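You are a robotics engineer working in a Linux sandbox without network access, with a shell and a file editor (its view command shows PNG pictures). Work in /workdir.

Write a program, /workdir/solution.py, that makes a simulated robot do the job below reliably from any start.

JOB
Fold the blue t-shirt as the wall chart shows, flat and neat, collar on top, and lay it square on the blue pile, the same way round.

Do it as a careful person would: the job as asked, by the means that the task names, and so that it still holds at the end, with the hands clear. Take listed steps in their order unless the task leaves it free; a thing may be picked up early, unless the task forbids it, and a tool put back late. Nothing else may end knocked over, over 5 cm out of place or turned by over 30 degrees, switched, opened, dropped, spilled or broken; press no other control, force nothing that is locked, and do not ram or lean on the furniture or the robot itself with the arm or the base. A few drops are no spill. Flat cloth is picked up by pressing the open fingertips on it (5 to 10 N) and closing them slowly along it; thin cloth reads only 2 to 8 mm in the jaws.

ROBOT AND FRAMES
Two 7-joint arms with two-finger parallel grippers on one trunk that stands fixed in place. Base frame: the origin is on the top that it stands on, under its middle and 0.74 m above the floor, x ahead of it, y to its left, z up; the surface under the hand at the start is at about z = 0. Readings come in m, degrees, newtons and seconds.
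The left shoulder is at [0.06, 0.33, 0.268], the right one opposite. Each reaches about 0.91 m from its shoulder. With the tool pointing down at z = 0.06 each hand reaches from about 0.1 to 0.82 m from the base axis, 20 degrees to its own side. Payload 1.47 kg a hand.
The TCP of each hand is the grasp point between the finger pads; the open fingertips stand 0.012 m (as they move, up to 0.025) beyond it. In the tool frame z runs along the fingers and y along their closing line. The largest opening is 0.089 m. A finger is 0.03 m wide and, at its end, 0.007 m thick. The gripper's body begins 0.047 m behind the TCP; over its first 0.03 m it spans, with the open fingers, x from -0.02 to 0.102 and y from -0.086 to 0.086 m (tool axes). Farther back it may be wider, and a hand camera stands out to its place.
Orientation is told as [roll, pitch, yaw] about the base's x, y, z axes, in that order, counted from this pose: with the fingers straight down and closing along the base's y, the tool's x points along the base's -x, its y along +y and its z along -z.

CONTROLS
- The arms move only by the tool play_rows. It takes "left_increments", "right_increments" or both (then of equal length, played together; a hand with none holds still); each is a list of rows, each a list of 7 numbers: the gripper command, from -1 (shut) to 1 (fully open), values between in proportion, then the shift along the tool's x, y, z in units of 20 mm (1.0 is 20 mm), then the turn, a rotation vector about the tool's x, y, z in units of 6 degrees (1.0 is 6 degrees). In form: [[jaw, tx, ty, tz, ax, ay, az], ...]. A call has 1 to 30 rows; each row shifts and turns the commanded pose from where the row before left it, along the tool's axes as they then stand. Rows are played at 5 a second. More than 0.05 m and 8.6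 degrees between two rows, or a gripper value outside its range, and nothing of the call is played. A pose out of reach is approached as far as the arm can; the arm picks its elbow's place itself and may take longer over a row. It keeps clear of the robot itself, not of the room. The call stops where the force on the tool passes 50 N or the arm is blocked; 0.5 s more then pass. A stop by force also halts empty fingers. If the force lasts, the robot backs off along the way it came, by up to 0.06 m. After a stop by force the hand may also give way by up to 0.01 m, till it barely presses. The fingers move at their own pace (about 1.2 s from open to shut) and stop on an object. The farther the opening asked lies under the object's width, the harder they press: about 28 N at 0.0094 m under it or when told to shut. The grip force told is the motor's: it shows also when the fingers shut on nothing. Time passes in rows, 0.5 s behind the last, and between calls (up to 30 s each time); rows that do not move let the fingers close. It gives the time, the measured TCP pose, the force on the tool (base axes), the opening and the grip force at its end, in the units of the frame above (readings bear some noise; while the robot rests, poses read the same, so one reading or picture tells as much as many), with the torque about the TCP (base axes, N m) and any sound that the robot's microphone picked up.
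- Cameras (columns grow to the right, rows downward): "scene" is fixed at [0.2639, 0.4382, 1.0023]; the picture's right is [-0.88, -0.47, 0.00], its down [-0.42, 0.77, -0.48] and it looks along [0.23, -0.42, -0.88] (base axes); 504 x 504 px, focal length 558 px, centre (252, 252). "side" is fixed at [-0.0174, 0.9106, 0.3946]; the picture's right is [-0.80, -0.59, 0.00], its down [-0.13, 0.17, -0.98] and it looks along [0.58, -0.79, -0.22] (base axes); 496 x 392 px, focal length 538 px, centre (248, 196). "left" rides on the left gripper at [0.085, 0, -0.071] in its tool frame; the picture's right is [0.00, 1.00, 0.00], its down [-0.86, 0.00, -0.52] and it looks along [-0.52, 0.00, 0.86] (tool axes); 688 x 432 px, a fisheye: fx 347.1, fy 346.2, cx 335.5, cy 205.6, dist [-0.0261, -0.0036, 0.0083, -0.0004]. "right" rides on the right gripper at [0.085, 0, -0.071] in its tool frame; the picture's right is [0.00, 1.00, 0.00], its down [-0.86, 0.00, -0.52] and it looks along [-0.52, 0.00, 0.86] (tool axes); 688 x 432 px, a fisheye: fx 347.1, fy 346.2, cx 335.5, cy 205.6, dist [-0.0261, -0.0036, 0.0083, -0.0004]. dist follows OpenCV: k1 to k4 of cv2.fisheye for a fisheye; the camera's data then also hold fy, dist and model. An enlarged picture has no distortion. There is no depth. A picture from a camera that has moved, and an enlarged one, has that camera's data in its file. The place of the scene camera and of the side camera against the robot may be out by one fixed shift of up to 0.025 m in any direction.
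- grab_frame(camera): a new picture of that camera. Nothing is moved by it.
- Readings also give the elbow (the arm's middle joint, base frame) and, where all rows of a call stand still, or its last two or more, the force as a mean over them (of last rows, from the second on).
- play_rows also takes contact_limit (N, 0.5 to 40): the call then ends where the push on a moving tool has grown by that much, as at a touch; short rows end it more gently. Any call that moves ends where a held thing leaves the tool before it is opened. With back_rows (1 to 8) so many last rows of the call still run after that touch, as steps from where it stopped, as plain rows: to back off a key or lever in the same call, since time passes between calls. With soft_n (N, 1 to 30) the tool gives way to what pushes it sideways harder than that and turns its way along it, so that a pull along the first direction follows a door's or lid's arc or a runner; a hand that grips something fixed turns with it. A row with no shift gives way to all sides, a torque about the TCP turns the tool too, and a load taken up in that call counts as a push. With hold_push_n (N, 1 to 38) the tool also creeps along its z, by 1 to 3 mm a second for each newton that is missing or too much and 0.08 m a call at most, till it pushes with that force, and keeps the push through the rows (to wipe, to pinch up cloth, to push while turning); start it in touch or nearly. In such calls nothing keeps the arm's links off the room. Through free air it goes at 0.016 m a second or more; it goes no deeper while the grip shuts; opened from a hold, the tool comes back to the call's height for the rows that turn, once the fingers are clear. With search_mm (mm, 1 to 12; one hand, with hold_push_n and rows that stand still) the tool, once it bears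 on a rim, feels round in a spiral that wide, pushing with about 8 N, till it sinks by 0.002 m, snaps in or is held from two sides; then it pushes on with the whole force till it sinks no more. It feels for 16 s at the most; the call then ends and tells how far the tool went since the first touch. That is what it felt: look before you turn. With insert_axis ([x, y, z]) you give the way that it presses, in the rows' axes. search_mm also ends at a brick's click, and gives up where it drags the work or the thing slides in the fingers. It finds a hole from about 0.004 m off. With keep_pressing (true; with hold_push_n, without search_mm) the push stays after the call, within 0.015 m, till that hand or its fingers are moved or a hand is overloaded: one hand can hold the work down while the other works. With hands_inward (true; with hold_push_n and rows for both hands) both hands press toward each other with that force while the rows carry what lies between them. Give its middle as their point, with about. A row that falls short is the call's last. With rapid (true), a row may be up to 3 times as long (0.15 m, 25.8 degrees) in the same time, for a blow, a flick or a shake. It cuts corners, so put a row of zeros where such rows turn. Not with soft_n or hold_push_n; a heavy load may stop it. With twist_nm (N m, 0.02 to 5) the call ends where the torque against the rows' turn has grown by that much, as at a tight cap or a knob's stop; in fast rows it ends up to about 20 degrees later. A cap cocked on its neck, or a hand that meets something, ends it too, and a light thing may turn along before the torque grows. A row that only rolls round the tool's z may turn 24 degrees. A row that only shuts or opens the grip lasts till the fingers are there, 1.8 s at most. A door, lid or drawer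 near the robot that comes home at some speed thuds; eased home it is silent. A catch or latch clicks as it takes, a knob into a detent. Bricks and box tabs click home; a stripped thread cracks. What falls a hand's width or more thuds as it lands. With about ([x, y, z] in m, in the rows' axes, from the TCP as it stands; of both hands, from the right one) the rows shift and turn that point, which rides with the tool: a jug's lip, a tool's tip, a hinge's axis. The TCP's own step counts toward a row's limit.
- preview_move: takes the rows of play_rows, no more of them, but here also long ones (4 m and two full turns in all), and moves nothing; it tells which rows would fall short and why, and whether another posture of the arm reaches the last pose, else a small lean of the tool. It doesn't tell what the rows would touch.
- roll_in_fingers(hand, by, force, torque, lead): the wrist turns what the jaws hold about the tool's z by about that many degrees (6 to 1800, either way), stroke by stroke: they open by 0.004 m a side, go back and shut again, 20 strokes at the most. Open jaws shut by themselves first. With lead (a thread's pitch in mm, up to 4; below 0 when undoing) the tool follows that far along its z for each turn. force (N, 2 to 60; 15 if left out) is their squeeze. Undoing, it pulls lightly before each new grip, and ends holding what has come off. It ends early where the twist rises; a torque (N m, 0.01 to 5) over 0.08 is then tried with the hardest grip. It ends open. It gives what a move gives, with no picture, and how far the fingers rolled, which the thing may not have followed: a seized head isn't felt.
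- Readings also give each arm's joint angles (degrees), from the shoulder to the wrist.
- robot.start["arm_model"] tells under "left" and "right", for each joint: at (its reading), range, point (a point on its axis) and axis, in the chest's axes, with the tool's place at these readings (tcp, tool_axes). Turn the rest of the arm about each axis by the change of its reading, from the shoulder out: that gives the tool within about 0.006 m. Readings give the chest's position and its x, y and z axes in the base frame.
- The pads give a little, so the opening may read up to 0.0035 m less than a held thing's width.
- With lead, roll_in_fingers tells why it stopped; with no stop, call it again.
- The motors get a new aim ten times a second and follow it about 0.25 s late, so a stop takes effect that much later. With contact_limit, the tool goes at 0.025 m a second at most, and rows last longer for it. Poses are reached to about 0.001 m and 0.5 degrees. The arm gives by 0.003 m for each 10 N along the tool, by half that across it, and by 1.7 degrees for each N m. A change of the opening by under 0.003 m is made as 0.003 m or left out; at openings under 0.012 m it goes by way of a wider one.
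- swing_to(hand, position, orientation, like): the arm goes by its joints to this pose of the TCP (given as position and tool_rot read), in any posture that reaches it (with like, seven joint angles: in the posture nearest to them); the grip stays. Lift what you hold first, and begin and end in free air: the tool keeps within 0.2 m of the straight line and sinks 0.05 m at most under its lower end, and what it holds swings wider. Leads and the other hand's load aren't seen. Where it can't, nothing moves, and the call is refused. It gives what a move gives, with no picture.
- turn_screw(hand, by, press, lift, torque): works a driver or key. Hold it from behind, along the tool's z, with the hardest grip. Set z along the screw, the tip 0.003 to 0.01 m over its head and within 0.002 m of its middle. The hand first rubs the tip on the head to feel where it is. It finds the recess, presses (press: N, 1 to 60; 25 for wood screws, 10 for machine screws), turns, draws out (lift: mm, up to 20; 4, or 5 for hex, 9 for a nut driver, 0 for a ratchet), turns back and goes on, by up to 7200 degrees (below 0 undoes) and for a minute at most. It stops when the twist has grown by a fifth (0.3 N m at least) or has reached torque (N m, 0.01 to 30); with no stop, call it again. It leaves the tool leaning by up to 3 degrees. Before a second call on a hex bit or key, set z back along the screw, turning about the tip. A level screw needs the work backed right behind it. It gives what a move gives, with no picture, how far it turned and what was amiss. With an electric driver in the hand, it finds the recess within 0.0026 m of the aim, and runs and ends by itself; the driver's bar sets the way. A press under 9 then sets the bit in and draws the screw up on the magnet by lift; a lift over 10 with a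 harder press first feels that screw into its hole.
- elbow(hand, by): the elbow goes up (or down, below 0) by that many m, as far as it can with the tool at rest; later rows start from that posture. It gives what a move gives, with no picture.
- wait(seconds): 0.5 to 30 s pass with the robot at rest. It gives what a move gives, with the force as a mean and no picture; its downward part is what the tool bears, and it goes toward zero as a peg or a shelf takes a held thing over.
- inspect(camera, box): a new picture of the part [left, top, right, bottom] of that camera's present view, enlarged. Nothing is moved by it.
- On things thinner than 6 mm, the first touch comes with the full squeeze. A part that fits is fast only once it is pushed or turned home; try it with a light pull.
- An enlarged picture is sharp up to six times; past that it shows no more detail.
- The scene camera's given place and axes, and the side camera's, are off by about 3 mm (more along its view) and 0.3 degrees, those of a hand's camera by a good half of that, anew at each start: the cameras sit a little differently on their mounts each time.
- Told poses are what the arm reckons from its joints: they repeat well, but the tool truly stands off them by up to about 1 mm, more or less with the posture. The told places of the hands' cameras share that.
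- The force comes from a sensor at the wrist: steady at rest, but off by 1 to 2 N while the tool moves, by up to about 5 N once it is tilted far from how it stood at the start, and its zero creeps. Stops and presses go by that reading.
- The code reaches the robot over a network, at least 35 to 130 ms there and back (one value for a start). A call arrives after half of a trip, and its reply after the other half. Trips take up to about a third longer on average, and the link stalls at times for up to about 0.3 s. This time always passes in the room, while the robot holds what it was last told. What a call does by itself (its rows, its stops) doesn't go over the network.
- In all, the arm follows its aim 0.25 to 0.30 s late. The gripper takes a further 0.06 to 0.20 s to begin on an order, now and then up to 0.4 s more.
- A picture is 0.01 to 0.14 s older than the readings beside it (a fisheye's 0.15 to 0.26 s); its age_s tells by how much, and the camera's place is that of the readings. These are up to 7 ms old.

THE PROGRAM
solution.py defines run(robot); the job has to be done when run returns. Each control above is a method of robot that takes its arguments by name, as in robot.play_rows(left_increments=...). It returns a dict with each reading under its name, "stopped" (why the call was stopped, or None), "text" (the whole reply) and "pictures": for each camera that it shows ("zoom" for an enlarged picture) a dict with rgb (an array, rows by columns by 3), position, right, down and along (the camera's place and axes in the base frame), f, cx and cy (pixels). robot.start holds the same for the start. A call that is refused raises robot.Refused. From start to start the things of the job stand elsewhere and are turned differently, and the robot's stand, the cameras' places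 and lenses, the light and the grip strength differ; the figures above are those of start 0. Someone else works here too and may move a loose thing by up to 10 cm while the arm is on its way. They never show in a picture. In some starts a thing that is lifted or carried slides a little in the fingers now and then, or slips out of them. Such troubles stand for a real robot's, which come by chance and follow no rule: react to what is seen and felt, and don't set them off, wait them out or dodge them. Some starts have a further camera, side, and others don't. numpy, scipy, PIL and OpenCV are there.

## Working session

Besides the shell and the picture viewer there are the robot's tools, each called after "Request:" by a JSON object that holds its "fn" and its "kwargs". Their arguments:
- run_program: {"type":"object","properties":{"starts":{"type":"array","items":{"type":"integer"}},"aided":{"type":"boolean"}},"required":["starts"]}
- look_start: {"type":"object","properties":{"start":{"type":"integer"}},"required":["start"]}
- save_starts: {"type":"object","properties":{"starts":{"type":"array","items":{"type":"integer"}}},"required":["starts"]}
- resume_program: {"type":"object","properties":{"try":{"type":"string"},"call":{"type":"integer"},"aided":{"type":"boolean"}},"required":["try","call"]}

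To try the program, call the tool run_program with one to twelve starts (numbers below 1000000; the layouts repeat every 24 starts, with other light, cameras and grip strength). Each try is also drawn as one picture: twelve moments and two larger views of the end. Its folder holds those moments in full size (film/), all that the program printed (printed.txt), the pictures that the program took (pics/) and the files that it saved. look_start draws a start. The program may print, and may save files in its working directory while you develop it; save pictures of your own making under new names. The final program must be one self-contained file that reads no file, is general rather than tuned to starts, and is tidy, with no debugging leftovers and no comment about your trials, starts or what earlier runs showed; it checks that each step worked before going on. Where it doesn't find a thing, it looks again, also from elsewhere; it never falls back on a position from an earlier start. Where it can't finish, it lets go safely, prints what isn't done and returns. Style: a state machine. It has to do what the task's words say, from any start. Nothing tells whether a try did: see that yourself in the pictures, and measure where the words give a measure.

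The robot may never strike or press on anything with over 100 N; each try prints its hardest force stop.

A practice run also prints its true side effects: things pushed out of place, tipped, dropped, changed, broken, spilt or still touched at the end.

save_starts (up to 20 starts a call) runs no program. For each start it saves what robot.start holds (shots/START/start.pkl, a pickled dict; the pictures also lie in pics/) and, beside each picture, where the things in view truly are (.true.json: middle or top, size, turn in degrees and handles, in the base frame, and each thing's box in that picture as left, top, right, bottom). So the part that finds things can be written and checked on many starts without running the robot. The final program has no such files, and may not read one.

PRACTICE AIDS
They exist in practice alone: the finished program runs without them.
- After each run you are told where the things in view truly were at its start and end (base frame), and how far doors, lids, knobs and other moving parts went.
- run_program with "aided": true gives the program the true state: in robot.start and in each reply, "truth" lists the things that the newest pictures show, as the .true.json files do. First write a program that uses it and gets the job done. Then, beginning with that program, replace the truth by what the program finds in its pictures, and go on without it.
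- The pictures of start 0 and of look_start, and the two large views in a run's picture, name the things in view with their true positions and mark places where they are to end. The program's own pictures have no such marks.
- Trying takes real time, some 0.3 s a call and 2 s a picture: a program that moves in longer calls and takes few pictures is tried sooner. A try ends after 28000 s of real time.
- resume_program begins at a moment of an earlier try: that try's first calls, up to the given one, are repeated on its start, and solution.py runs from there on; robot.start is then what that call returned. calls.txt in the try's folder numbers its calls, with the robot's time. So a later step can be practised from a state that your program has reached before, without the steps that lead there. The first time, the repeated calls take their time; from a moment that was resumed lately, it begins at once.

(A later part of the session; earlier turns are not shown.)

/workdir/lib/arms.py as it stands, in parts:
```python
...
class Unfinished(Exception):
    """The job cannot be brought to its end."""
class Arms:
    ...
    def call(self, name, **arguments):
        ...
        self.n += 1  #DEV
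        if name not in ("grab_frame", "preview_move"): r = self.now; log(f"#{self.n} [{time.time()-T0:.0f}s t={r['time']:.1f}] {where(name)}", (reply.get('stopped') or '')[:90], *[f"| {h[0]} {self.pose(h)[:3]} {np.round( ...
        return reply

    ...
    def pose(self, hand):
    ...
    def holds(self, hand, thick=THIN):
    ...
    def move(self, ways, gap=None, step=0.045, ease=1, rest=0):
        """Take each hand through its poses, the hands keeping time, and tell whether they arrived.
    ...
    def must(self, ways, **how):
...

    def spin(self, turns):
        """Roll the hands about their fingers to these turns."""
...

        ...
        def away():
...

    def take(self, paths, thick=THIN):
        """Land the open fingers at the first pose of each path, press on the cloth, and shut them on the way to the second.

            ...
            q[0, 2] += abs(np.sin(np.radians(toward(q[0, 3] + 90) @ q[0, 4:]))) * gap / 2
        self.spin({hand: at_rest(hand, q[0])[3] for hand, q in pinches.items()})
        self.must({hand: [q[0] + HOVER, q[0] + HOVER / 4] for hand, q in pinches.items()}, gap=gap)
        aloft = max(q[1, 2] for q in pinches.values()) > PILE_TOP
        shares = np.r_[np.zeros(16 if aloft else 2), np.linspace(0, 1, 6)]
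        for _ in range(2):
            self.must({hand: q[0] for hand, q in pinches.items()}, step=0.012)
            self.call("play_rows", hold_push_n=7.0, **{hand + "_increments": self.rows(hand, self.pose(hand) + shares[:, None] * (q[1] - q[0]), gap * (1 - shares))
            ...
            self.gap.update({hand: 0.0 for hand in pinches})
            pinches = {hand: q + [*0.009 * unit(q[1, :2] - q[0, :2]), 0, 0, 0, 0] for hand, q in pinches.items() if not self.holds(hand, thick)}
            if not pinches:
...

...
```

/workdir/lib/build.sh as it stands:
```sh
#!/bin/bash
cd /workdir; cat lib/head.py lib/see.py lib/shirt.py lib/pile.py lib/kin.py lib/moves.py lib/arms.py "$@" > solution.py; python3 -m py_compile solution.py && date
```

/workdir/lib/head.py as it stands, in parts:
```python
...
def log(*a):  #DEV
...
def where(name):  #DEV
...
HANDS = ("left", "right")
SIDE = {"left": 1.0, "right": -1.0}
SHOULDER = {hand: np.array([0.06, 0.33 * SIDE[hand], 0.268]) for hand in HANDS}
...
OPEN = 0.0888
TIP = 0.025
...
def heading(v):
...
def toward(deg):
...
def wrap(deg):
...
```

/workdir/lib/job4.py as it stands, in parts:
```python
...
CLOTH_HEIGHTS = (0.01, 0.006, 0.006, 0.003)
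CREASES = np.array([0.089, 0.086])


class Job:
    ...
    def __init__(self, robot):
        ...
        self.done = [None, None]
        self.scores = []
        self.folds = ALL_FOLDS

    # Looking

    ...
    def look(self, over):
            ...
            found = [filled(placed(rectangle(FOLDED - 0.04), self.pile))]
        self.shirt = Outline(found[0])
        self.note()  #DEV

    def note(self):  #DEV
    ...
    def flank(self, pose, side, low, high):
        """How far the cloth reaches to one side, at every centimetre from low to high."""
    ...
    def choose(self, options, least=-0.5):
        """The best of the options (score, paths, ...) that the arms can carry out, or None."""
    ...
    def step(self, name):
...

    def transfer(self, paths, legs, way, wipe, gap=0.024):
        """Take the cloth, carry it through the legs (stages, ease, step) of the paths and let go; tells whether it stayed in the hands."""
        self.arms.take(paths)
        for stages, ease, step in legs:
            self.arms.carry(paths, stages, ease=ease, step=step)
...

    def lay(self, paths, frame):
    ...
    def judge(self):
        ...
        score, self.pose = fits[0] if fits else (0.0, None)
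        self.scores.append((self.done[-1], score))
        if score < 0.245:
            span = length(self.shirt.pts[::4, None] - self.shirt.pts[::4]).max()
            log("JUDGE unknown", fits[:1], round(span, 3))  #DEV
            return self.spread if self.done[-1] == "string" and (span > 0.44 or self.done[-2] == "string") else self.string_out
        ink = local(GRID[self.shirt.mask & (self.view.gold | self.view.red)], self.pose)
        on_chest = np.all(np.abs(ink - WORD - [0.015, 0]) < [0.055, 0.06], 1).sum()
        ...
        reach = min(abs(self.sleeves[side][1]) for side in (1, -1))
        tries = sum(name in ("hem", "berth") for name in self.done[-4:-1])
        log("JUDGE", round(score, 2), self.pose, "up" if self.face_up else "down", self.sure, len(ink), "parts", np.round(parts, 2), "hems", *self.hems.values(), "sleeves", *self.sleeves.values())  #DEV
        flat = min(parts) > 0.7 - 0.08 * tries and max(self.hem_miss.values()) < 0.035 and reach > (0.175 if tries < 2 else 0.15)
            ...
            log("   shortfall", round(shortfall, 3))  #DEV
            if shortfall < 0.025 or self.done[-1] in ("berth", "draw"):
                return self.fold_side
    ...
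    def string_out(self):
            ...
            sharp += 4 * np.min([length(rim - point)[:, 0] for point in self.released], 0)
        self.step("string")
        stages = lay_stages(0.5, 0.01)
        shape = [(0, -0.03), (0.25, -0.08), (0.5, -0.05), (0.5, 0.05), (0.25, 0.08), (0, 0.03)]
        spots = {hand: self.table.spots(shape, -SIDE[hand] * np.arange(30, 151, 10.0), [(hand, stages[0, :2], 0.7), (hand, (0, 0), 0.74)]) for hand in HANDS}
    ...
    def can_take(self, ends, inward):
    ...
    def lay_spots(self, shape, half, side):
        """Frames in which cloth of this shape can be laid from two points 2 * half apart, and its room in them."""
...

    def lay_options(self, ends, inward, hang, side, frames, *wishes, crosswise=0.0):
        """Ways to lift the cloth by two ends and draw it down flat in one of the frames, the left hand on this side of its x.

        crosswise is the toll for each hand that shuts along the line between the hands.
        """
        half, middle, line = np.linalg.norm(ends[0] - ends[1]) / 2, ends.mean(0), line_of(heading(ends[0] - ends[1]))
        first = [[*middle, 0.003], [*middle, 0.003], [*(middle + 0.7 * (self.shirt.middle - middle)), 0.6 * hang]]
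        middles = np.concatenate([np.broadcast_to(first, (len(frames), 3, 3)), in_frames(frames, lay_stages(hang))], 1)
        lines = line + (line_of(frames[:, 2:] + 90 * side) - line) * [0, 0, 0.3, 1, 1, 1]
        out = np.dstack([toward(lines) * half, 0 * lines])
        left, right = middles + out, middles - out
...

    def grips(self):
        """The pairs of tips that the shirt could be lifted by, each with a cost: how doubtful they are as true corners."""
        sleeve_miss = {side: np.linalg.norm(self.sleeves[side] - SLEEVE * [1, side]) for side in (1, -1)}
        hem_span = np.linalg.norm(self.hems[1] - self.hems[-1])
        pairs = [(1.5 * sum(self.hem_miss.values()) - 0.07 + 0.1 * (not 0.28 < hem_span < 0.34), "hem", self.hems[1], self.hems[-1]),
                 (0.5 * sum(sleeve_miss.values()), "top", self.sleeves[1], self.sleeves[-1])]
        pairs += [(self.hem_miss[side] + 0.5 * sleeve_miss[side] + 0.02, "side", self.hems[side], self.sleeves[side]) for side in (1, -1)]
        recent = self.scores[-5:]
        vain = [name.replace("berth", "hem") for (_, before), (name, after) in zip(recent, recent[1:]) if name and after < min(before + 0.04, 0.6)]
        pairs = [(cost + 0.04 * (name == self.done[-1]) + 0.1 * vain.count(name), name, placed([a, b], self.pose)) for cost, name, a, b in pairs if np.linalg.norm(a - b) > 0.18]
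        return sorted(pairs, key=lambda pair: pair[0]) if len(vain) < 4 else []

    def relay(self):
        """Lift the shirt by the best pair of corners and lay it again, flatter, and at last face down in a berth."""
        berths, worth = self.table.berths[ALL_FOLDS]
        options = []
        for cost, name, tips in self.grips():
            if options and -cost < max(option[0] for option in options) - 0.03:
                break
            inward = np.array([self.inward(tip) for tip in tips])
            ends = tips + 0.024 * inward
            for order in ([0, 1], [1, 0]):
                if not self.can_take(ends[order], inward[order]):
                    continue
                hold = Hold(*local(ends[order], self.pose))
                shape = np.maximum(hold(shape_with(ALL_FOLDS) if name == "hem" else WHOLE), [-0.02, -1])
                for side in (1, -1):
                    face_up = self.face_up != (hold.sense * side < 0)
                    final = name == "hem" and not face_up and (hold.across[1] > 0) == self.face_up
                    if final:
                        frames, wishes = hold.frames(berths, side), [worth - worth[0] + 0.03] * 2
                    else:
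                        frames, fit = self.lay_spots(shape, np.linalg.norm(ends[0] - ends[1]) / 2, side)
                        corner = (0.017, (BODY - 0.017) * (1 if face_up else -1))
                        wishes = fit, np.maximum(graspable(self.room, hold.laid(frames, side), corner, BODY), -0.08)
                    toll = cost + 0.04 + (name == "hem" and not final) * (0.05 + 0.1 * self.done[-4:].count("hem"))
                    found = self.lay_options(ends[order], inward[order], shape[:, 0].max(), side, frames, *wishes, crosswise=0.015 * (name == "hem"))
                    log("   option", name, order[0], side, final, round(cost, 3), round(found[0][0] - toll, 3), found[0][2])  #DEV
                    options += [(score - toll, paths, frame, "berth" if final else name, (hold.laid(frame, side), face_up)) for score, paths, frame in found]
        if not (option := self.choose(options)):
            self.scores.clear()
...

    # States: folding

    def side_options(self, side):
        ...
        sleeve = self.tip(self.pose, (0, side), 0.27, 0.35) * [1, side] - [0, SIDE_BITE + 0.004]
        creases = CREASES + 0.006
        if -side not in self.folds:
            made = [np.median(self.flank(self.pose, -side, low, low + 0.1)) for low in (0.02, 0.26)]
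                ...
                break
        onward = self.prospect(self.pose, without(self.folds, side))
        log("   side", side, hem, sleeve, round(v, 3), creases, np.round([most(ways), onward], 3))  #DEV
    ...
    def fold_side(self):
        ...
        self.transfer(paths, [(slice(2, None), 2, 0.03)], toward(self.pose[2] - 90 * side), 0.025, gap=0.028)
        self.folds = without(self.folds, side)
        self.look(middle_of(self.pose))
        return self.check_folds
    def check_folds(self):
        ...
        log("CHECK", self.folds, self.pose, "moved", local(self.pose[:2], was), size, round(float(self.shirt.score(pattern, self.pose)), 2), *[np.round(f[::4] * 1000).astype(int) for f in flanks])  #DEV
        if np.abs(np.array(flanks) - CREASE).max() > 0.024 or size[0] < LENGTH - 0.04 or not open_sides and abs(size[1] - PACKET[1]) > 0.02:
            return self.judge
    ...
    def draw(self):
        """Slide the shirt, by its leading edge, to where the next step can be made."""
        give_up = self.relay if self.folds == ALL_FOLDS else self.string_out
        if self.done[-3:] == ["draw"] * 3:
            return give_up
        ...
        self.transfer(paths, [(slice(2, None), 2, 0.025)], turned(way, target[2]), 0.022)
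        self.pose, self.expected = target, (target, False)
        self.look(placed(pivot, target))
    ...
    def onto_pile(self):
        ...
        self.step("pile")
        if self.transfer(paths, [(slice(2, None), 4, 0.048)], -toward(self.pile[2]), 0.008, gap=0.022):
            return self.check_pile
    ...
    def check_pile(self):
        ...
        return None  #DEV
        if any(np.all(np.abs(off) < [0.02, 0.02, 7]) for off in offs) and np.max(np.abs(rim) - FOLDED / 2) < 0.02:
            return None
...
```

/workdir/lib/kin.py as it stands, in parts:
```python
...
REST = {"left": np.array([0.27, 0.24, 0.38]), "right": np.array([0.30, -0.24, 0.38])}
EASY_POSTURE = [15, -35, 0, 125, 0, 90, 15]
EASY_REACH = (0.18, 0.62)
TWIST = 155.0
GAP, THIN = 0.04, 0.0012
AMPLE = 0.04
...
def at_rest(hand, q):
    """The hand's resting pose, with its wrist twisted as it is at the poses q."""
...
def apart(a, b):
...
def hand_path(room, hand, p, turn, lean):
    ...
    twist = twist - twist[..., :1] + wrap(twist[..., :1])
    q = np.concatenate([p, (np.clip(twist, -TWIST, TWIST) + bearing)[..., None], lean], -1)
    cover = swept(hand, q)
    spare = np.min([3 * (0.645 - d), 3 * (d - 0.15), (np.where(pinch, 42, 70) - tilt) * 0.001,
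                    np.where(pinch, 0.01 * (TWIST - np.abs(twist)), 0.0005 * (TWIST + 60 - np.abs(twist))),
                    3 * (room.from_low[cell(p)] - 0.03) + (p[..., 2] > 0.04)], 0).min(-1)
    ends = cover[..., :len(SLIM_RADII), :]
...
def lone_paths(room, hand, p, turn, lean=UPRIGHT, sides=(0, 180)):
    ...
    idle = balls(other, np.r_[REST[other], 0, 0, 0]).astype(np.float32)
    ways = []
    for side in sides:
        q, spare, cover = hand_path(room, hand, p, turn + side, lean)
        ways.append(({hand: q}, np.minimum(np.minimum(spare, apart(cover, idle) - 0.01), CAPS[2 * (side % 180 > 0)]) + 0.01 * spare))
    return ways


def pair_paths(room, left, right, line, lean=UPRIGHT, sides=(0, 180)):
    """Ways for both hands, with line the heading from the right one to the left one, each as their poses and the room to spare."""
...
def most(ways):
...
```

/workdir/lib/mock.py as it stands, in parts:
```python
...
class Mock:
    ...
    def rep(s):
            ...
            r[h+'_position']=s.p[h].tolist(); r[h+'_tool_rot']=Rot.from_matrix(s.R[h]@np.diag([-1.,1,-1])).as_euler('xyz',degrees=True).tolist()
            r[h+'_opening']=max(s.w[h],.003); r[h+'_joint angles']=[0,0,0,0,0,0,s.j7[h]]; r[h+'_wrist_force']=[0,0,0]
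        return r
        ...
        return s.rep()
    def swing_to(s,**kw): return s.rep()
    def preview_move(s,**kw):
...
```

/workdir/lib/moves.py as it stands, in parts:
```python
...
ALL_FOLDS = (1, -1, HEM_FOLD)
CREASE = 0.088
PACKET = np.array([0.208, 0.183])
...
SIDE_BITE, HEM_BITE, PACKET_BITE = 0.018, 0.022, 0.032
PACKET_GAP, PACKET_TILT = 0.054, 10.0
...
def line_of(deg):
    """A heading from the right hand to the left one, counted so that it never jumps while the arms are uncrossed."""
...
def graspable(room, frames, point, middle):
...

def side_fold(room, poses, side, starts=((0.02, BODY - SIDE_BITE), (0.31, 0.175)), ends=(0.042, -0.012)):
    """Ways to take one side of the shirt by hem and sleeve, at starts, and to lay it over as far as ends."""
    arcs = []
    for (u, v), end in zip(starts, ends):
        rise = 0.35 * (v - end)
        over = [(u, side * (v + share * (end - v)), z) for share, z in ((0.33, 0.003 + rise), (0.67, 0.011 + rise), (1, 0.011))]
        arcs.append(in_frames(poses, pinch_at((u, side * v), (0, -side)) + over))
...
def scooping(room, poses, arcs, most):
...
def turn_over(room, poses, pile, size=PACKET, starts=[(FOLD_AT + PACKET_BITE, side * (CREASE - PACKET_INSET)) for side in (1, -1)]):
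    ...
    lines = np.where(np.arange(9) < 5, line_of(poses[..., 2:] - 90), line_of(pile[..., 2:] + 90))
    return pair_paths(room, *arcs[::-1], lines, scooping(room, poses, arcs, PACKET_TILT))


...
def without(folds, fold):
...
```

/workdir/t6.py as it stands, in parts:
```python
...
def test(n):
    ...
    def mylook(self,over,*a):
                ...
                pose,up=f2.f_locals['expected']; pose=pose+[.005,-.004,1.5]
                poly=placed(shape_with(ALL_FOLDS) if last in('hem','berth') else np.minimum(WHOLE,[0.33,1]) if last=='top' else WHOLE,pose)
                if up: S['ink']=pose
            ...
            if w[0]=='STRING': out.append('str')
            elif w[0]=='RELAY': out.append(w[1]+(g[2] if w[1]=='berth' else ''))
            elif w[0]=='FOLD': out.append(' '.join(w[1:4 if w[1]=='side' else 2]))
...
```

```bash
cd /workdir; cat lib/e17.py | head -32 | cut -c1-200; grep -v "^#" runs/017_start42/log.txt | cut -c1-170 | head -40
```

```text
def swivel(arms, hand):
    q = arms.pose(hand); w = wrist_of(hand, q[:3], leaned(DOWN, q[4:])) - SHOULDER[hand]; line = unit(w)
    e = np.array(arms.now[hand + "_elbow"]) - SHOULDER[hand]; e -= line * (e @ line)
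    up = unit(-DOWN - line * line[2])
    return round(np.degrees(np.arctan2(e @ np.cross(up, line), e @ up)))

def run(robot):
    A = Arms(robot)
    mode = int(abs(robot.start["left_position"][0]) * 1e4) % 1
    def tell(tag, h):
        log("J", tag, h[0], np.round(A.pose(h)[:4], 2), np.round(A.now[h + "_joint angles"]).astype(int).tolist(), "sw", swivel(A, h), "t", round(A.now["time"], 1))
    A.spin({hand: A.pose(hand)[3] - SIDE[hand] * A.now[hand + "_joint angles"][6] for hand in HANDS})
    A.move({hand: [*REST[hand], 0, 0, 0] for hand in HANDS})
    rng = np.random.default_rng(1)
    T = [(0.58, 0.45, 100), (0.456, 0.082, 91), (0.34, -0.3, 5), (0.6, 0.0, -100), (0.25, -0.1, 80), (0.5, 0.3, -120), (0.2, 0.1, -60), (0.55, -0.1, 0)]
    for mode in (0, 1):
        log("MODE", mode)
        for h in HANDS:
            for x, y, turn in T:
                if mode == 1: A.untangle(h)
                tell("rest", h)
                q = np.array([x, y * SIDE[h], 0.09, turn * SIDE[h], 0, 0])
                A.spin({h: at_rest(h, q)[3]}); tell(" spun", h)
                A.move({h: q}); tell("  there", h)
                if mode == 1:
                    r = A.call("elbow", hand=h, by=0.3); tell("  elbow", h)
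                A.move({h: [0.3, 0.2 * SIDE[h], 0.42, turn * SIDE[h] - 20 * SIDE[h], 0, 0]}); tell("  high", h)
                A.move({h: [0.55, 0.15 * SIDE[h], 0.09, turn * SIDE[h], 0, 0]}); tell("  laid", h)
                A.move({h: at_rest(h, A.pose(h))}); A.spin({h: 0.0})
            A.untangle(h)
MODE 0
J rest l [0.27 0.24 0.38 0.1 ] [7, -46, 8, 124, 6, 101, 14] sw -13 t 4.6
J  spun l [ 0.27  0.24  0.38 63.9 ] [-15, -50, 18, 124, 14, 104, 65] sw -31 t 5.9
J   there l [ 0.58  0.45  0.09 99.9 ] [-30, 21, 19, 111, -8, 50, 93] sw 8 t 8.8
J   high l [ 0.3   0.2   0.42 79.9 ] [-17, -41, 24, 111, 16, 106, 86] sw -34 t 11.9
J   laid l [ 0.55  0.15  0.09 99.8 ] [-21, 24, 45, 113, -21, 51, 135] sw 19 t 14.6
J rest l [ 0.27  0.24  0.38 -0.4 ] [13, -45, 5, 124, 4, 101, 17] sw -8 t 19.0
J  spun l [  0.27   0.24   0.38 100.3 ] [-21, -51, 21, 123, 17, 105, 97] sw -37 t 20.7
J   there l [ 0.46  0.08  0.09 91.1 ] [-30, 19, 64, 126, -23, 48, 140] sw 19 t 23.3
J   high l [ 0.3   0.2   0.42 70.9 ] [-19, -42, 25, 111, 17, 106, 76] sw -36 t 25.9
J   laid l [ 0.55  0.15  0.09 90.9 ] [-24, 25, 48, 113, -24, 52, 128] sw 21 t 28.8
J rest l [ 0.27  0.24  0.38 -0.1 ] [8, -46, 7, 124, 6, 101, 14] sw -11 t 33.0
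J  spun l [ 0.27  0.24  0.38 48.1 ] [-9, -49, 16, 124, 12, 103, 52] sw -26 t 34.3
   short 0.2143 [array([ -1.,  20.,  68., 108., -20.,  65.,  94.])]
J   there l [ 0.31 -0.11  0.19 19.6 ] [-1, 20, 68, 108, -20, 65, 94] sw 21 t 37.1
J   high l [  0.3    0.2    0.42 -15.1 ] [-3, -37, 18, 111, 10, 104, -1] sw -22 t 39.8
J   laid l [0.55 0.15 0.09 5.  ] [-5, 20, 27, 114, -12, 49, 34] sw 10 t 42.5
J rest l [0.27 0.24 0.38 2.2 ] [-5, -48, 14, 125, 10, 102, 9] sw -23 t 45.2
J  spun l [  0.27   0.24   0.38 -92.  ] [27, -46, -2, 125, -1, 100, -67] sw 3 t 46.9
J   there l [  0.6    0.     0.09 -99.6 ] [30, 38, 2, 82, -2, 60, -67] sw 2 t 50.0
J   high l [   0.3     0.2     0.42 -120.2 ] [27, -34, 0, 112, 0, 102, -93] sw 0 t 53.0
J   laid l [  0.55   0.15   0.09 -99.9 ] [22, 18, -2, 114, 0, 49, -80] sw -1 t 55.8
J rest l [0.27 0.24 0.38 0.1 ] [-10, -49, 16, 124, 12, 103, 4] sw -27 t 60.2
J  spun l [  0.27   0.24   0.38 123.  ] [-53, -64, 29, 122, 29, 116, 97] sw -68 t 62.1
J   there l [ 0.25 -0.1   0.09 80.  ] [-39, -49, 94, 122, 55, 67, 108] sw -52 t 65.6
J   high l [ 0.3   0.2   0.42 60.  ] [-18, -40, 25, 110, 16, 106, 66] sw -34 t 69.1
J   laid l [ 0.55  0.15  0.09 79.9 ] [-21, 24, 45, 114, -21, 51, 115] sw 19 t 72.6
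J rest l [ 0.27  0.24  0.38 -0.4 ] [6, -46, 9, 124, 6, 101, 13] sw -14 t 76.8
J  spun l [   0.27    0.24    0.38 -139.2 ] [52, -47, -14, 124, -10, 102, -100] sw 23 t 79.7
J   there l [   0.5     0.3     0.09 -120.  ] [51, 6, -48, 132, 6, 44, -121] sw -5 t 82.2
J   high l [   0.3     0.2     0.42 -140.1 ] [58, -37, -16, 111, -10, 104, -98] sw 21 t 84.7
J   laid l [   0.55    0.15    0.09 -119.9 ] [51, 21, -34, 113, 15, 50, -110] sw -13 t 87.3
J rest l [0.27 0.24 0.38 0.1 ] [11, -46, 6, 125, 5, 101, 16] sw -10 t 92.0
J  spun l [  0.27   0.24   0.38 -24.8 ] [19, -46, 2, 125, 2, 100, -4] sw -3 t 93.0
J   there l [  0.2    0.1    0.09 -59.9 ] [39, -33, 22, 165, 16, 47, -13] sw -11 t 95.5
J   high l [  0.3    0.2    0.42 -80.  ] [34, -35, -4, 112, -2, 102, -49] sw 4 t 97.8
J   laid l [  0.55   0.15   0.09 -60.1 ] [28, 18, -8, 114, 3, 49, -42] sw -3 t 100.5
J rest l [0.27 0.24 0.38 0.4 ] [10, -46, 7, 125, 5, 101, 16] sw -11 t 104.5
J  spun l [0.27 0.24 0.38 0.4 ] [10, -46, 7, 125, 5, 101, 16] sw -11 t 104.5
J   there l [ 0.55 -0.1   0.09 -0.4 ] [26, 44, 23, 75, -18, 64, 50] sw 18 t 108.3
```

```bash
cd /workdir; grep -A9 "^PACKET" runs/018_start56/log.txt | tail -1 >/dev/null; python3 - <<'EOF'
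import re
def sh(l): return re.sub(r'(?<![\d])0\.','.',re.sub(' +',' ',l)).replace('[ ','[')
for s in (56,49,53):
    L=open(f'runs/018_start{s}/log.txt').read().split('\n')
    i=[k for k,l in enumerate(L) if l.startswith('PACKET')][-1]
    for l in L[i:]:
        if re.search('PACKET|way|TURN|ONPILE|carry|let_go|/take',l): print(s,sh(re.sub(r'\[\d+s t=[\d.]+\]','',l))[:170])
EOF
S=0.17 N=400 C=4 python3 z.py 018 a 56:-2 56:-1 49:-1 53:-1
```

```text
56 PACKET [.445 .352 109.587] at [.245 .005] [.214 .182] out .002 fill .943
56  way .011 (np.float64(.011), [[20.0, -13.0, -5.0], [79.0, -1.0, -8.0]], [[20.0, 13.0, 5.0], [115.0, -8.0, 10.0]])
56 TURN [.527 .123 109.587] [.236 .021 24.51 ]
56 #229 transfer/take | l [.507 .38 .033] [20 -13 -5] F[.3, -.8, -.6] w40.7 | r [.378 .334 .033] [20 13 5] F[-.2, .3, .2] w39.9
56 #230 transfer/take | l [.506 .38 .01 ] [20 -13 -4] F[.2, -.3, 1.5] w40.7 | r [.382 .333 .01 ] [20 13 5] F[-.7, -.4, 2.8] w39.9
56 #231 transfer/take | l [.5 .396 .009] [20 -13 -5] F[1.4, -2.7, 7.3] w8.0 | r [.379 .352 .01 ] [19 13 5] F[.6, -2.5, 7.6] w6.7
56 #232 transfer/carry | l [.126 .047 .062] [81 0 -8] F[2.9, -1.3, 1.1] w7.1 | r [.181 -.079 .062] [115 -8 10] F[-.6, 1.6, 1.0] w5.7
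56 #233 transfer/carry | l [.118 .042 .058] [80 -1 -9] F[4.0, -1.0, 2.5] w7.1 | r [.176 -.082 .06 ] [114 -8 10] F[-.9, 2.3, 1.4] w5.7
56 #234 transfer/let_go | l [.11 .039 .057] [79 -1 -9] F[.9, .1, .5] w22.5 | r [.168 -.086 .059] [114 -8 9] F[-.4, -.8, .2] w21.6
56 #235 transfer/let_go | l [.111 .045 .143] [79 -1 -9] F[1.0, -.3, -.3] w22.5 | r [.174 -.093 .144] [114 -8 10] F[-.1, -.3, -.4] w21.6
56 ONPILE [array([-.013, .007, 9.703])] [-.126 -.096] [.105 .097]
49 PACKET [.278 .036 -138.046] at [.232 -.006] [.203 .177] out .002 fill .955
49  way .015 (np.float64(.015), [[-48.0, 7.0, -7.0], [-21.0, 13.0, -5.0]], [[-48.0, -9.0, 10.0], [-21.0, -13.0, 5.0]])
49 TURN [.459 .198 -138.046] [.488 -.093 69.06 ]
49 #194 transfer/take | l [.23 .08 .031] [-48 7 -7] F[.9, .3, .4] w40.5 | r [.317 -.014 .032] [-48 -10 10] F[.5, .9, -.4] w40.1
49 #195 transfer/take | l [.231 .078 .01 ] [-48 7 -8] F[.0, .2, 4.0] w40.5 | r [.318 -.014 .01 ] [-48 -9 11] F[.3, .9, 2.3] w40.1
49 #196 transfer/take | l [.218 .064 .01 ] [-48 7 -8] F[2.8, 1.3, 7.8] w7.1 | r [.305 -.025 .009] [-48 -9 11] F[1.5, 2.1, 6.1] w6.8
49 #197 transfer/carry | l [.393 -.157 .058] [-21 13 -5] F[2.6, 1.7, 3.7] w6.8 | r [.514 -.206 .059] [-21 -13 5] F[-.5, 2.6, 1.3] w5.4
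49 #198 transfer/let_go | l [.389 -.164 .056] [-21 13 -5] F[.9, .1, 1.2] w21.8 | r [.511 -.213 .058] [-21 -13 5] F[.3, .7, .1] w22.4
49 #199 transfer/let_go | l [.379 -.161 .141] [-21 13 -5] F[.8, .2, .3] w21.8 | r [.519 -.216 .143] [-21 -13 5] F[.3, .7, -.2] w22.4
49 ONPILE [array([.003, -.001, -1.724])] [-.117 -.087] [.101 .103]
53 PACKET [.319 .074 175.981] at [.236 .006] [.203 .189] out .002 fill .952
53  way .021 (np.float64(.021), [[86.0, -1.0, -14.0], [88.0, 3.0, -14.0]], [[-94.0, 1.0, 14.0], [-78.0, -3.0, 14.0]])
53 TURN [.562 .057 175.981] [.367 -.231 12.182]
53 #273 transfer/take | l [.32 .143 .031] [86 -1 -14] F[-.6, -.3, .5] w39.6 | r [.305 .006 .032] [-94 0 14] F[.1, .0, .2] w40.3
53 #274 transfer/take | l [.322 .144 .01 ] [86 -1 -14] F[-.5, -.2, 1.0] w39.6 | r [.308 .006 .011] [-94 1 14] F[-.5, -.6, 6.6] w40.9
53 #275 transfer/take | l [.303 .143 .008] [86 -1 -14] F[1.1, .0, 7.2] w5.2 | r [.29 .008 .012] [-94 2 14] F[1.9, -.1, 6.5] w5.9
53 #276 transfer/carry | l [.26 -.18 .057] [88 3 -14] F[1.0, -1.9, 1.1] w4.0 | r [.291 -.321 .058] [-77 -3 14] F[.9, 2.3, 2.3] w4.9
53 #277 transfer/let_go | l [.252 -.181 .056] [88 3 -14] F[-.7, -.1, .2] w22.0 | r [.282 -.323 .058] [-77 -3 14] F[.0, .1, .7] w22.0
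53 #278 transfer/let_go | l [.249 -.172 .141] [88 3 -14] F[-.6, .1, .3] w22.0 | r [.285 -.332 .142] [-77 -3 14] F[.1, .0, .0] w22.0
53 ONPILE [array([.011, .002, 1.136])] [-.113 -.104] [.115 .097]
```

View /workdir/v/a.png

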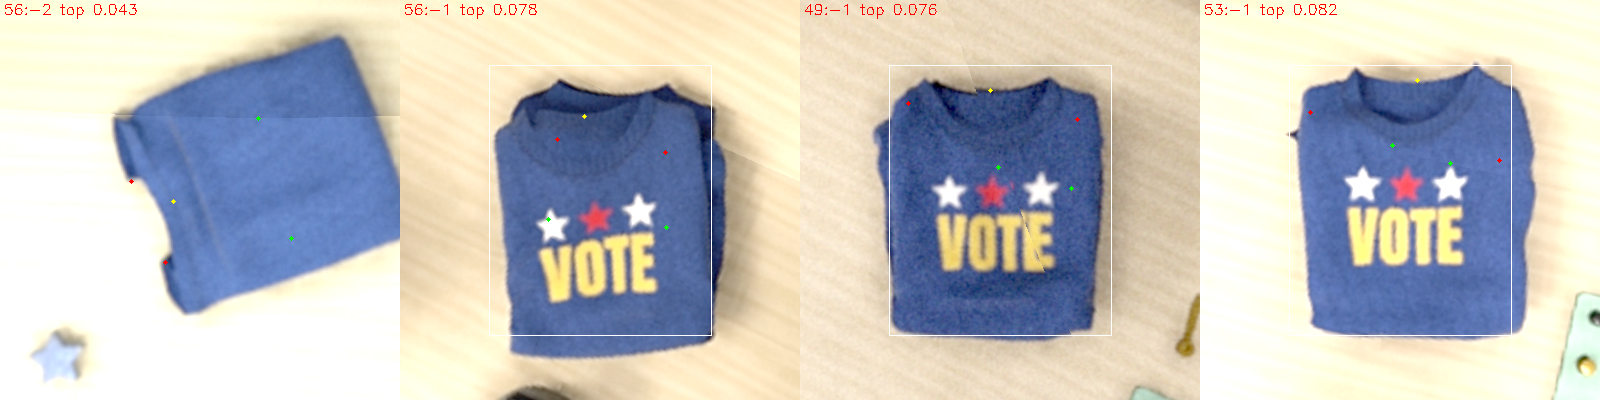

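```bash
cd /workdir; cp lib/job4.py old/job4_018.py; python3 - <<'EOF'
def sub(f, *pairs):
    s=open(f).read()
    for a,b in pairs:
        assert s.count(a)==1,(f,a,s.count(a))
        s=s.replace(a,b)
    open(f,'w').write(s)
def between(f,a,b):
    s=open(f).read(); i=s.index(a); return s[i:s.index(b,i)]

sub('lib/arms.py',
 (between('lib/arms.py','    def spin(','    def take('), '''    def away(self, hand):
        return np.linalg.norm(self.pose(hand)[:3] - REST[hand]) > 0.01

    def poise(self, hand, turn):
        """Swing an arm to its resting place with the hand at this turn and the elbow up, by way of a higher place if need be."""
        posture = [*EASY_POSTURE, float(SIDE[hand] * (turn - heading(REST[hand] - SHOULDER[hand])))]
        if np.abs(np.subtract(self.now[hand + "_joint angles"], posture)).max() < 25 and not self.away(hand):
            return
        if max(np.abs(self.now[hand + "_joint angles"])[[2, 4]]) > 80: log("POSTURE", hand, self.now[hand + "_joint angles"])  #DEV
        for rise in (0.0, 0.12, 0.24):
            try:
                self.call("swing_to", hand=hand, position=(REST[hand] + [0, 0, TIP + rise]).tolist(), orientation=[0, 0, float(wrap(turn + 180))], like=posture)
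            except self.robot.Refused:
                log("   swing refused", sys.exc_info()[1])  #DEV
                continue
            if rise:
                self.move({hand: [*REST[hand], turn, 0, 0]})
            return

    def rest(self):
        """Bring both hands to their resting poses, open."""
        ways = {hand: at_rest(hand, self.pose(hand)) for hand in filter(self.away, HANDS)}
        if ways and not self.move(ways, gap=OPEN):
            for hand in 2 * list(filter(self.away, HANDS)):
                q = self.pose(hand)
                q[2] = max(q[2], 0.15)
                q[3] -= 0.2 * SIDE[hand] * self.now[hand + "_joint angles"][6]
                self.move({hand: q})
                self.move({hand: at_rest(hand, q)})
        for hand in HANDS:
            self.poise(hand, 0.0)
        if any(map(self.away, HANDS)):
            raise Unfinished("an arm cannot get back to its resting pose")

'''),
 ("        self.spin({hand: at_rest(hand, q[0])[3] for hand, q in pinches.items()})\n", "        for hand, q in pinches.items():\n            self.poise(hand, at_rest(hand, q[0])[3])\n"),
 ("        for _ in range(2):\n            self.must({hand: q[0]", "        for least in (thick, THIN):\n            self.must({hand: q[0]"),
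 ("if not self.holds(hand, thick)}", "if not self.holds(hand, least)}"),
 ("""for h in HANDS])  #DEV""", """for h in HANDS], *([np.round(r[h+'_joint angles']).astype(int).tolist() for h in HANDS] if name == 'swing_to' or 'take' in where(name) else []))  #DEV"""),
)
sub('lib/kin.py',
 ("EASY_POSTURE = [15, -35, 0, 125, 0, 90, 15]","EASY_POSTURE = [20, -44, 0, 124, 0, 99]"),
 ("""    q = np.concatenate([p, (np.clip(twist, -TWIST, TWIST) + bearing)[..., None], lean], -1)
""","""    q = np.concatenate([p, (np.clip(twist, -TWIST, TWIST) + bearing)[..., None], lean], -1)
    elbow_out = -SIDE[hand] * np.clip(twist, -TWIST, TWIST) + np.clip((0.33 - d) * 1000, 0, 100)
"""),
 ("""0.0005 * (TWIST + 60 - np.abs(twist))),
""","""0.0005 * (TWIST + 60 - np.abs(twist))), 0.001 * (200 - elbow_out),
"""),
)
sub('lib/moves.py',
 ("starts=((0.02, BODY - SIDE_BITE), (0.31, 0.175)), ends=(0.042, -0.012)):","starts=((0.02, BODY - SIDE_BITE), (0.31, 0.18)), ends=(0.042, -0.012), tops=(0.016, 0.018)):"),
 ("and to lay it over as far as ends.","and to lay it over as far as ends, at the heights tops."),
 ("for (u, v), end in zip(starts, ends):","for (u, v), end, top in zip(starts, ends, tops):"),
 ("((0.33, 0.003 + rise), (0.67, 0.011 + rise), (1, 0.011))","((0.33, 0.003 + rise), (0.67, top + rise), (1, top))"),
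 ("""    return pair_paths(room, *arcs[::-1], lines, scooping(room, poses, arcs, PACKET_TILT))
""","""    ways = []
    for paths, spare in pair_paths(room, *arcs[::-1], lines, scooping(room, poses, arcs, PACKET_TILT)):
        askew = np.max([np.abs(q[..., -1, 3] - q[..., 0, 3] - lines[..., -1] + lines[..., 0]) for q in paths.values()], 0)
        ways.append((paths, np.minimum(spare, AMPLE - 0.002 * askew)))
    return ways
"""),
)
J='lib/job4.py'
sub(J,
 ("CREASES = np.array([0.089, 0.086])\n","CREASES = np.array([0.089, 0.087])\nSPANS = {\"hem\": 0.265, \"top\": 0.4, \"side\": 0.28}\n"),
 ("        self.scores = []\n","        self.scores = []\n        self.berthed = 0\n        self.ruled_out = set()\n"),
 ("        self.shirt = Outline(found[0])\n","        self.shirt = Outline(found[0])\n        self.ruled_out.clear()\n"),
 ("""    def transfer(self, paths, legs, way, wipe, gap=0.024):""","""    def instead_of(self, state, other):
        \"\"\"The state to go on with when no way was found for a state: the other one or, if that has none either, starting afresh.\"\"\"
        self.ruled_out.add(state)
        return self.string_out if other in self.ruled_out else other

    def transfer(self, paths, legs, way, wipe, gap=0.024, thick=THIN):"""),
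 ("        self.arms.take(paths)\n","        self.arms.take(paths, thick)\n"),
 ("        self.scores.append((self.done[-1], score))\n","        self.scores.append(score)\n"),
 ("""            return self.spread if self.done[-1] == "string" and (span > 0.44 or self.done[-2] == "string") else self.string_out
""","""            strung = [name == "string" for name in self.done[:-6:-1] + [None]].index(False)
            return self.spread if span > (np.inf, 0.465, 0.465, 0.42, 0.3, 0)[strung] else self.string_out
"""),
 ("""        tries = sum(name in ("hem", "berth") for name in self.done[-4:-1])
""","""        tries = np.clip(self.berthed - 1, 0, 3)
"""),
 ("""self.done[-1] in ("berth", "draw"):""","""self.berthed or self.done[-1] == "draw":"""),
 ("""        self.step("string")
""","""        self.step("string")
        self.scores, self.berthed = [], 0
"""),
 ("""    def lay_options(self, ends, inward, hang, side, frames, *wishes, crosswise=0.0):
        \"\"\"Ways to lift the cloth by two ends and draw it down flat in one of the frames, the left hand on this side of its x.

        crosswise is the toll for each hand that shuts along the line between the hands.
        \"\"\"
        half, middle, line = np.linalg.norm(ends[0] - ends[1]) / 2, ends.mean(0), line_of(heading(ends[0] - ends[1]))
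""","""    def lay_options(self, ends, inward, hang, side, frames, *wishes, span=0.0, crosswise=0.0):
        \"\"\"Ways to lift the cloth by two ends and draw it down flat in one of the frames, the left hand on this side of its x.

        The hands move at least span apart. crosswise is the toll for each hand that shuts along the line between the hands.
        \"\"\"
        width, middle, line = np.linalg.norm(ends[0] - ends[1]), ends.mean(0), line_of(heading(ends[0] - ends[1]))
        shares = np.array([0, 0, 0.3, 1, 1, 1])
"""),
 ("- line) * [0, 0, 0.3, 1, 1, 1]\n        out = np.dstack([toward(lines) * half, 0 * lines])","- line) * shares\n        out = np.dstack([toward(lines) * (width + max(span - width, 0) * shares[:, None]) / 2, 0 * lines])"),
 (between(J,'    def grips(self):','    # States: folding'), '''    def grips(self):
        """The pairs of tips that the shirt could be lifted by, the best first, each with a cost: how little it promises."""
        score = self.scores[-1]
        sleeve_miss = {side: np.linalg.norm(self.sleeves[side] - SLEEVE * [1, side]) for side in (1, -1)}
        hem_span = np.linalg.norm(self.hems[1] - self.hems[-1])
        pairs = [(1.5 * sum(self.hem_miss.values()) + 0.1 * (not 0.28 < hem_span < 0.34) + 0.04 * (score < 0.5), "hem", self.hems[1], self.hems[-1]),
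                 (0.5 * sum(sleeve_miss.values()) + (0.06 if score > 0.62 else -0.03), "top", self.sleeves[1], self.sleeves[-1])]
        pairs += [(self.hem_miss[side] + 0.5 * sleeve_miss[side], "side", self.hems[side], self.sleeves[side]) for side in (1, -1)]
        grips = []
        for cost, name, *tips in pairs:
            tips = placed(tips, self.pose)
            again = all(any(np.linalg.norm(tip - point) < 0.06 for point in self.released) for tip in tips)
            if np.linalg.norm(tips[0] - tips[1]) > 0.18:
                grips.append((cost + 0.12 * (again and score < 0.8) + 0.025 * self.done[-4:].count(name), name, tips))
        return sorted(grips, key=lambda grip: grip[0])

    def relay_options(self, name, ends, inward):
        """Ways to lay the shirt down again from these two ends: anywhere or, if it comes to lie face down, in a berth."""
        hold = Hold(*local(ends, self.pose))
        shape = np.maximum(hold(shape_with(ALL_FOLDS) if name == "hem" else WHOLE), [-0.02, -1])
        berths, worth = self.table.berths[ALL_FOLDS]
        for side in (1, -1):
            face_up = self.face_up != (hold.sense * side < 0)
            frames, fit = self.lay_spots(shape, max(np.linalg.norm(ends[0] - ends[1]), SPANS[name]) / 2, side)
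            corner = (0.017, (BODY - 0.017) * (1 if face_up else -1))
            plans = [(False, frames, fit, np.maximum(graspable(self.room, hold.laid(frames, side), corner, BODY), -0.08))]
            if name != "top" and not face_up:
                plans.append((True, hold.frames(berths, side), *2 * [worth - worth[0] + 0.03]))
            for final, *plan in plans:
                found = self.lay_options(ends, inward, shape[:, 0].max(), side, *plan, span=SPANS[name], crosswise=0.015 * (name == "hem"))
                log("   option", name, side, final, round(found[0][0], 3), found[0][2])  #DEV
                for score, paths, frame in found:
                    yield score - 0.06 * (name != "top" and not final), paths, frame, name, final, (hold.laid(frame, side), face_up)

    def relay(self):
        """Lift the shirt by the best pair of corners and lay it again, flatter, and at last face down in a berth."""
        scores = self.scores
        if len(scores) > 9 or len(scores) > 2 and max(scores[-2:]) < min(max(scores[:-2]) + 0.05, 0.5):
            return self.string_out
        options = []
        for cost, name, tips in self.grips():
            if options and 0.04 - cost < max(option[0] for option in options) - 0.02:
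                break
            log("   grip", name, round(cost, 3))  #DEV
            inward = np.array([self.inward(tip) for tip in tips])
            ends = tips + 0.024 * inward
            for order in ([0, 1], [1, 0]):
                if self.can_take(ends[order], inward[order]):
                    options += [(score - cost, *rest) for score, *rest in self.relay_options(name, ends[order], inward[order])]
        if not (option := self.choose(options, -0.6)):
            return self.instead_of(self.relay, self.draw) if scores[-1] > 0.5 else self.string_out
        score, paths, frame, name, final, expected = option
        log("RELAY", name + "*" * final, paths["left"][1, :2], paths["right"][1, :2], frame, round(score, 3), "expect", expected, "turns", *[np.round(q[[0, -1], 3:]).tolist() for q in paths.values()])  #DEV
        self.step(name)
        self.berthed = (self.berthed + 1) * final
        self.expected = expected if self.sure else None
        self.lay(paths, frame)
        return self.judge

'''),
 (between(J,'        creases = CREASES + 0.006\n','        onward = '), '''        creases, tops = CREASES, (0.016, 0.018)
        if -side not in self.folds:
            made = [np.median(self.flank(self.pose, -side, low, low + 0.1)) for low in (0.02, 0.26)]
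            creases, tops = CREASES + np.clip(0.6 * (CREASES - [0, 0.003] - made), -0.006, 0.006), (0.016, 0.025)
        slack = [0.003, 0.005 if sleeve[1] > 0.19 else -0.004]
        for v in np.arange(sleeve[1], min(sleeve[1], 0.165) - 0.001, -0.01):
            ways = side_fold(self.room, self.pose, side, (hem, (sleeve[0], v)), 2 * creases - [BODY - SIDE_BITE, v] + slack, tops)
            if most(ways) > 0.005:
                break
'''),
 ("""        self.folds = without(self.folds, side)
""","""        self.folds, self.scores, self.berthed = without(self.folds, side), [], 0
"""),
 ("abs(size[1] - PACKET[1]) > 0.02:","abs(size[1] - 2 * CREASE) > 0.018:"),
 ("""        give_up = self.relay if self.folds == ALL_FOLDS else self.string_out
""","""        give_up = self.instead_of(self.draw, self.relay if self.folds == ALL_FOLDS else self.string_out)
"""),
 ("self.pose, self.expected = target, (target, False)","self.pose, self.expected = target, (target, self.face_up)"),
 ("-toward(self.pile[2]), 0.008, gap=0.022):","-toward(self.pile[2]), 0.008, gap=0.022, thick=0.005):"),
 ("[0.02, 0.02, 7]","[0.02, 0.02, 8]"),
)
s=open('t6.py').read()
s=s.replace("last in('hem','berth')","last=='hem'").replace("w[1]=='berth'","w[1][-1]=='*'")
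open('t6.py','w').write(s)
sub('lib/mock.py',("    def swing_to(s,**kw): return s.rep()","""    def swing_to(s,hand,position,orientation,like):
        json.dumps([position,orientation,like]); assert abs(like[6])<175,like
        s.p[hand]=np.array(position); s.R[hand]=Rot.from_euler('xyz',orientation,degrees=True).as_matrix()@np.diag([-1.,1,-1]); s.j7[hand]=like[6]; s.t+=3; return s.rep()"""),
 ("[0,0,0,0,0,0,s.j7[h]]","[20,-44,0,124,0,99,s.j7[h]]"))
EOF
lib/build.sh lib/job4.py; export OMP_NUM_THREADS=1; (timeout 560 python3 t6.py 0 2 4 6 8 14 > /tmp/a.txt 2>&1 &  timeout 560 python3 t6.py 1 3 5 11 16 19 > /tmp/b.txt 2>&1; wait); cut -c1-420 /tmp/a.txt /tmp/b.txt
```

```text
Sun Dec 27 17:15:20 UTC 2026
===== 0 27 s 353 sim
str | spread | top | hem*[ .58 .213 17.041] | side 1 .012 | DRAW (0, 1) [ .604 .205 171.61 ] [ .592 .173 186.61 ] -.02 | side -1 -.001 | hem | DRAW (0, -1) [ .59 .171 -173.334] [ .586 .246 -165.834] -.002 | TURN | ONPILE
===== 2 26 s 325 sim
str | spread | top | side*[ .429 -.091 145.576] | side -1 .004 | DRAW (0, -1) [ .442 .149 -138.177] [ .422 .172 -138.177] -.018 | side 1 .019 | hem | TURN | ONPILE
===== 4 27 s 330 sim
str | spread | top | hem*[ .56 .249 18.034] | side 1 .011 | DRAW (0, 1) [ .584 .246 -178.14 ] [ .528 .14 -178.14 ] -.002 | side -1 .013 | hem | TURN | ONPILE
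Not done: the shirt does not lie neatly folded on the pile after many attempts
===== 6 46 s 611 sim
str | spread | top | hem*[ .601 .176 16.018] | side 1 -.033 | DRAW (0, 1) [ .623 .164 161.392] [ .612 .134 168.892] -.037 | DRAW (-1, 0) [ .611 .132 168.82 ] [ .64 .126 168.82 ] -.036 | DRAW (0, 1) [ .64 .124 168.755] [ .634 .095 168.755] -.037 | str | spread | top | hem*[ .601 .176 16.018] | side 1 -.033 | DRAW (0, 1) [ .623 .164 161.392] [ .612 .134 168.892] -.037 | DRAW (-1, 0) [ .611 .132 168.82 ] [ .64 .126 168.
===== 8 27 s 392 sim
str | spread | top | hem*[ .54 -.11 9.009] | side 1 -.111 | DRAW (0, 1) [ .542 -.134 91.508] [ .513 -.148 99.008] -.091 | side -1 -.072 | hem | DRAW (-1, 0) [ .508 -.145 98.91 ] [ .686 -.161 128.91 ] -.074 | DRAW (-1, 0) [ .685 -.16 128.87 ] [ .866 -.108 158.87 ] -.014 | TURN | ONPILE
===== 14 26 s 290 sim
str | spread | top | hem*[ .602 .13 179.746] | side -1 .032 | side 1 .03 | hem | TURN | ONPILE
===== 1 24 s 318 sim
str | spread | side*[ .058 -.272 44.669] | hem*[ .382 .24 209.998] | side 1 -.02 | DRAW (0, 1) [ .407 .243 -148.9 ] [ .433 .185 -133.9 ] -.038 | side -1 -.008 | hem | TURN | ONPILE
===== 3 26 s 279 sim
str | spread | top | hem*[ .581 .17 179.936] | side -1 -.001 | side 1 -.001 | hem | TURN | ONPILE
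===== 5 27 s 295 sim
str | spread | top | hem*[ .54 .147 189.95 ] | side -1 .014 | side 1 -.008 | hem | TURN | ONPILE
Not done: the shirt does not lie neatly folded on the pile after many attempts
===== 11 36 s 617 sim
str | spread | top | hem*[ .461 .036 159.876] | side 1 -.062 | side -1 -.078 | DRAW (0, -1) [ .484 .025 161.714] [ .492 .056 154.214] -.09 | DRAW (0, 1) [ .492 .055 154.138] [ .421 -.073 139.138] -.088 | DRAW (0, -1) [ .422 -.073 139.156] [ .418 -.03 124.156] -.083 | str | spread | top | hem*[ .462 .037 159.899] | side 1 -.062 | side -1 -.078 | DRAW (0, -1) [ .484 .025 161.714] [ .492 .056 154.214] -.09 | DRAW (0, 1)
Not done: the shirt does not lie neatly folded on the pile after many attempts
===== 16 38 s 613 sim
str | spread | DRAW (1, 0) [-.045 -.131 39.315] [ .137 -.018 46.815] -.141 | side -1 -.074 | DRAW (0, -1) [ .137 -.019 46.749] [ .149 -.049 39.249] -.08 | side 1 -.066 | DRAW (0, -1) [ .151 -.051 39.21 ] [ .148 -.081 39.21 ] -.07 | DRAW (0, 1) [ .148 -.08 39.175] [ .094 -.01 31.675] -.068 | DRAW (0, -1) [ .094 -.011 31.877] [ .11 -.036 31.877] -.066 | str | spread | side*[ .132 .194 305.237] | hem*[ .423 .22 209.966]
===== 19 26 s 323 sim
str | spread | top | hem*[ .602 .157 16.073] | side 1 .013 | DRAW (0, 1) [ .623 .144 161.418] [ .606 .114 176.418] -.007 | side -1 .026 | hem | TURN | ONPILE
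```

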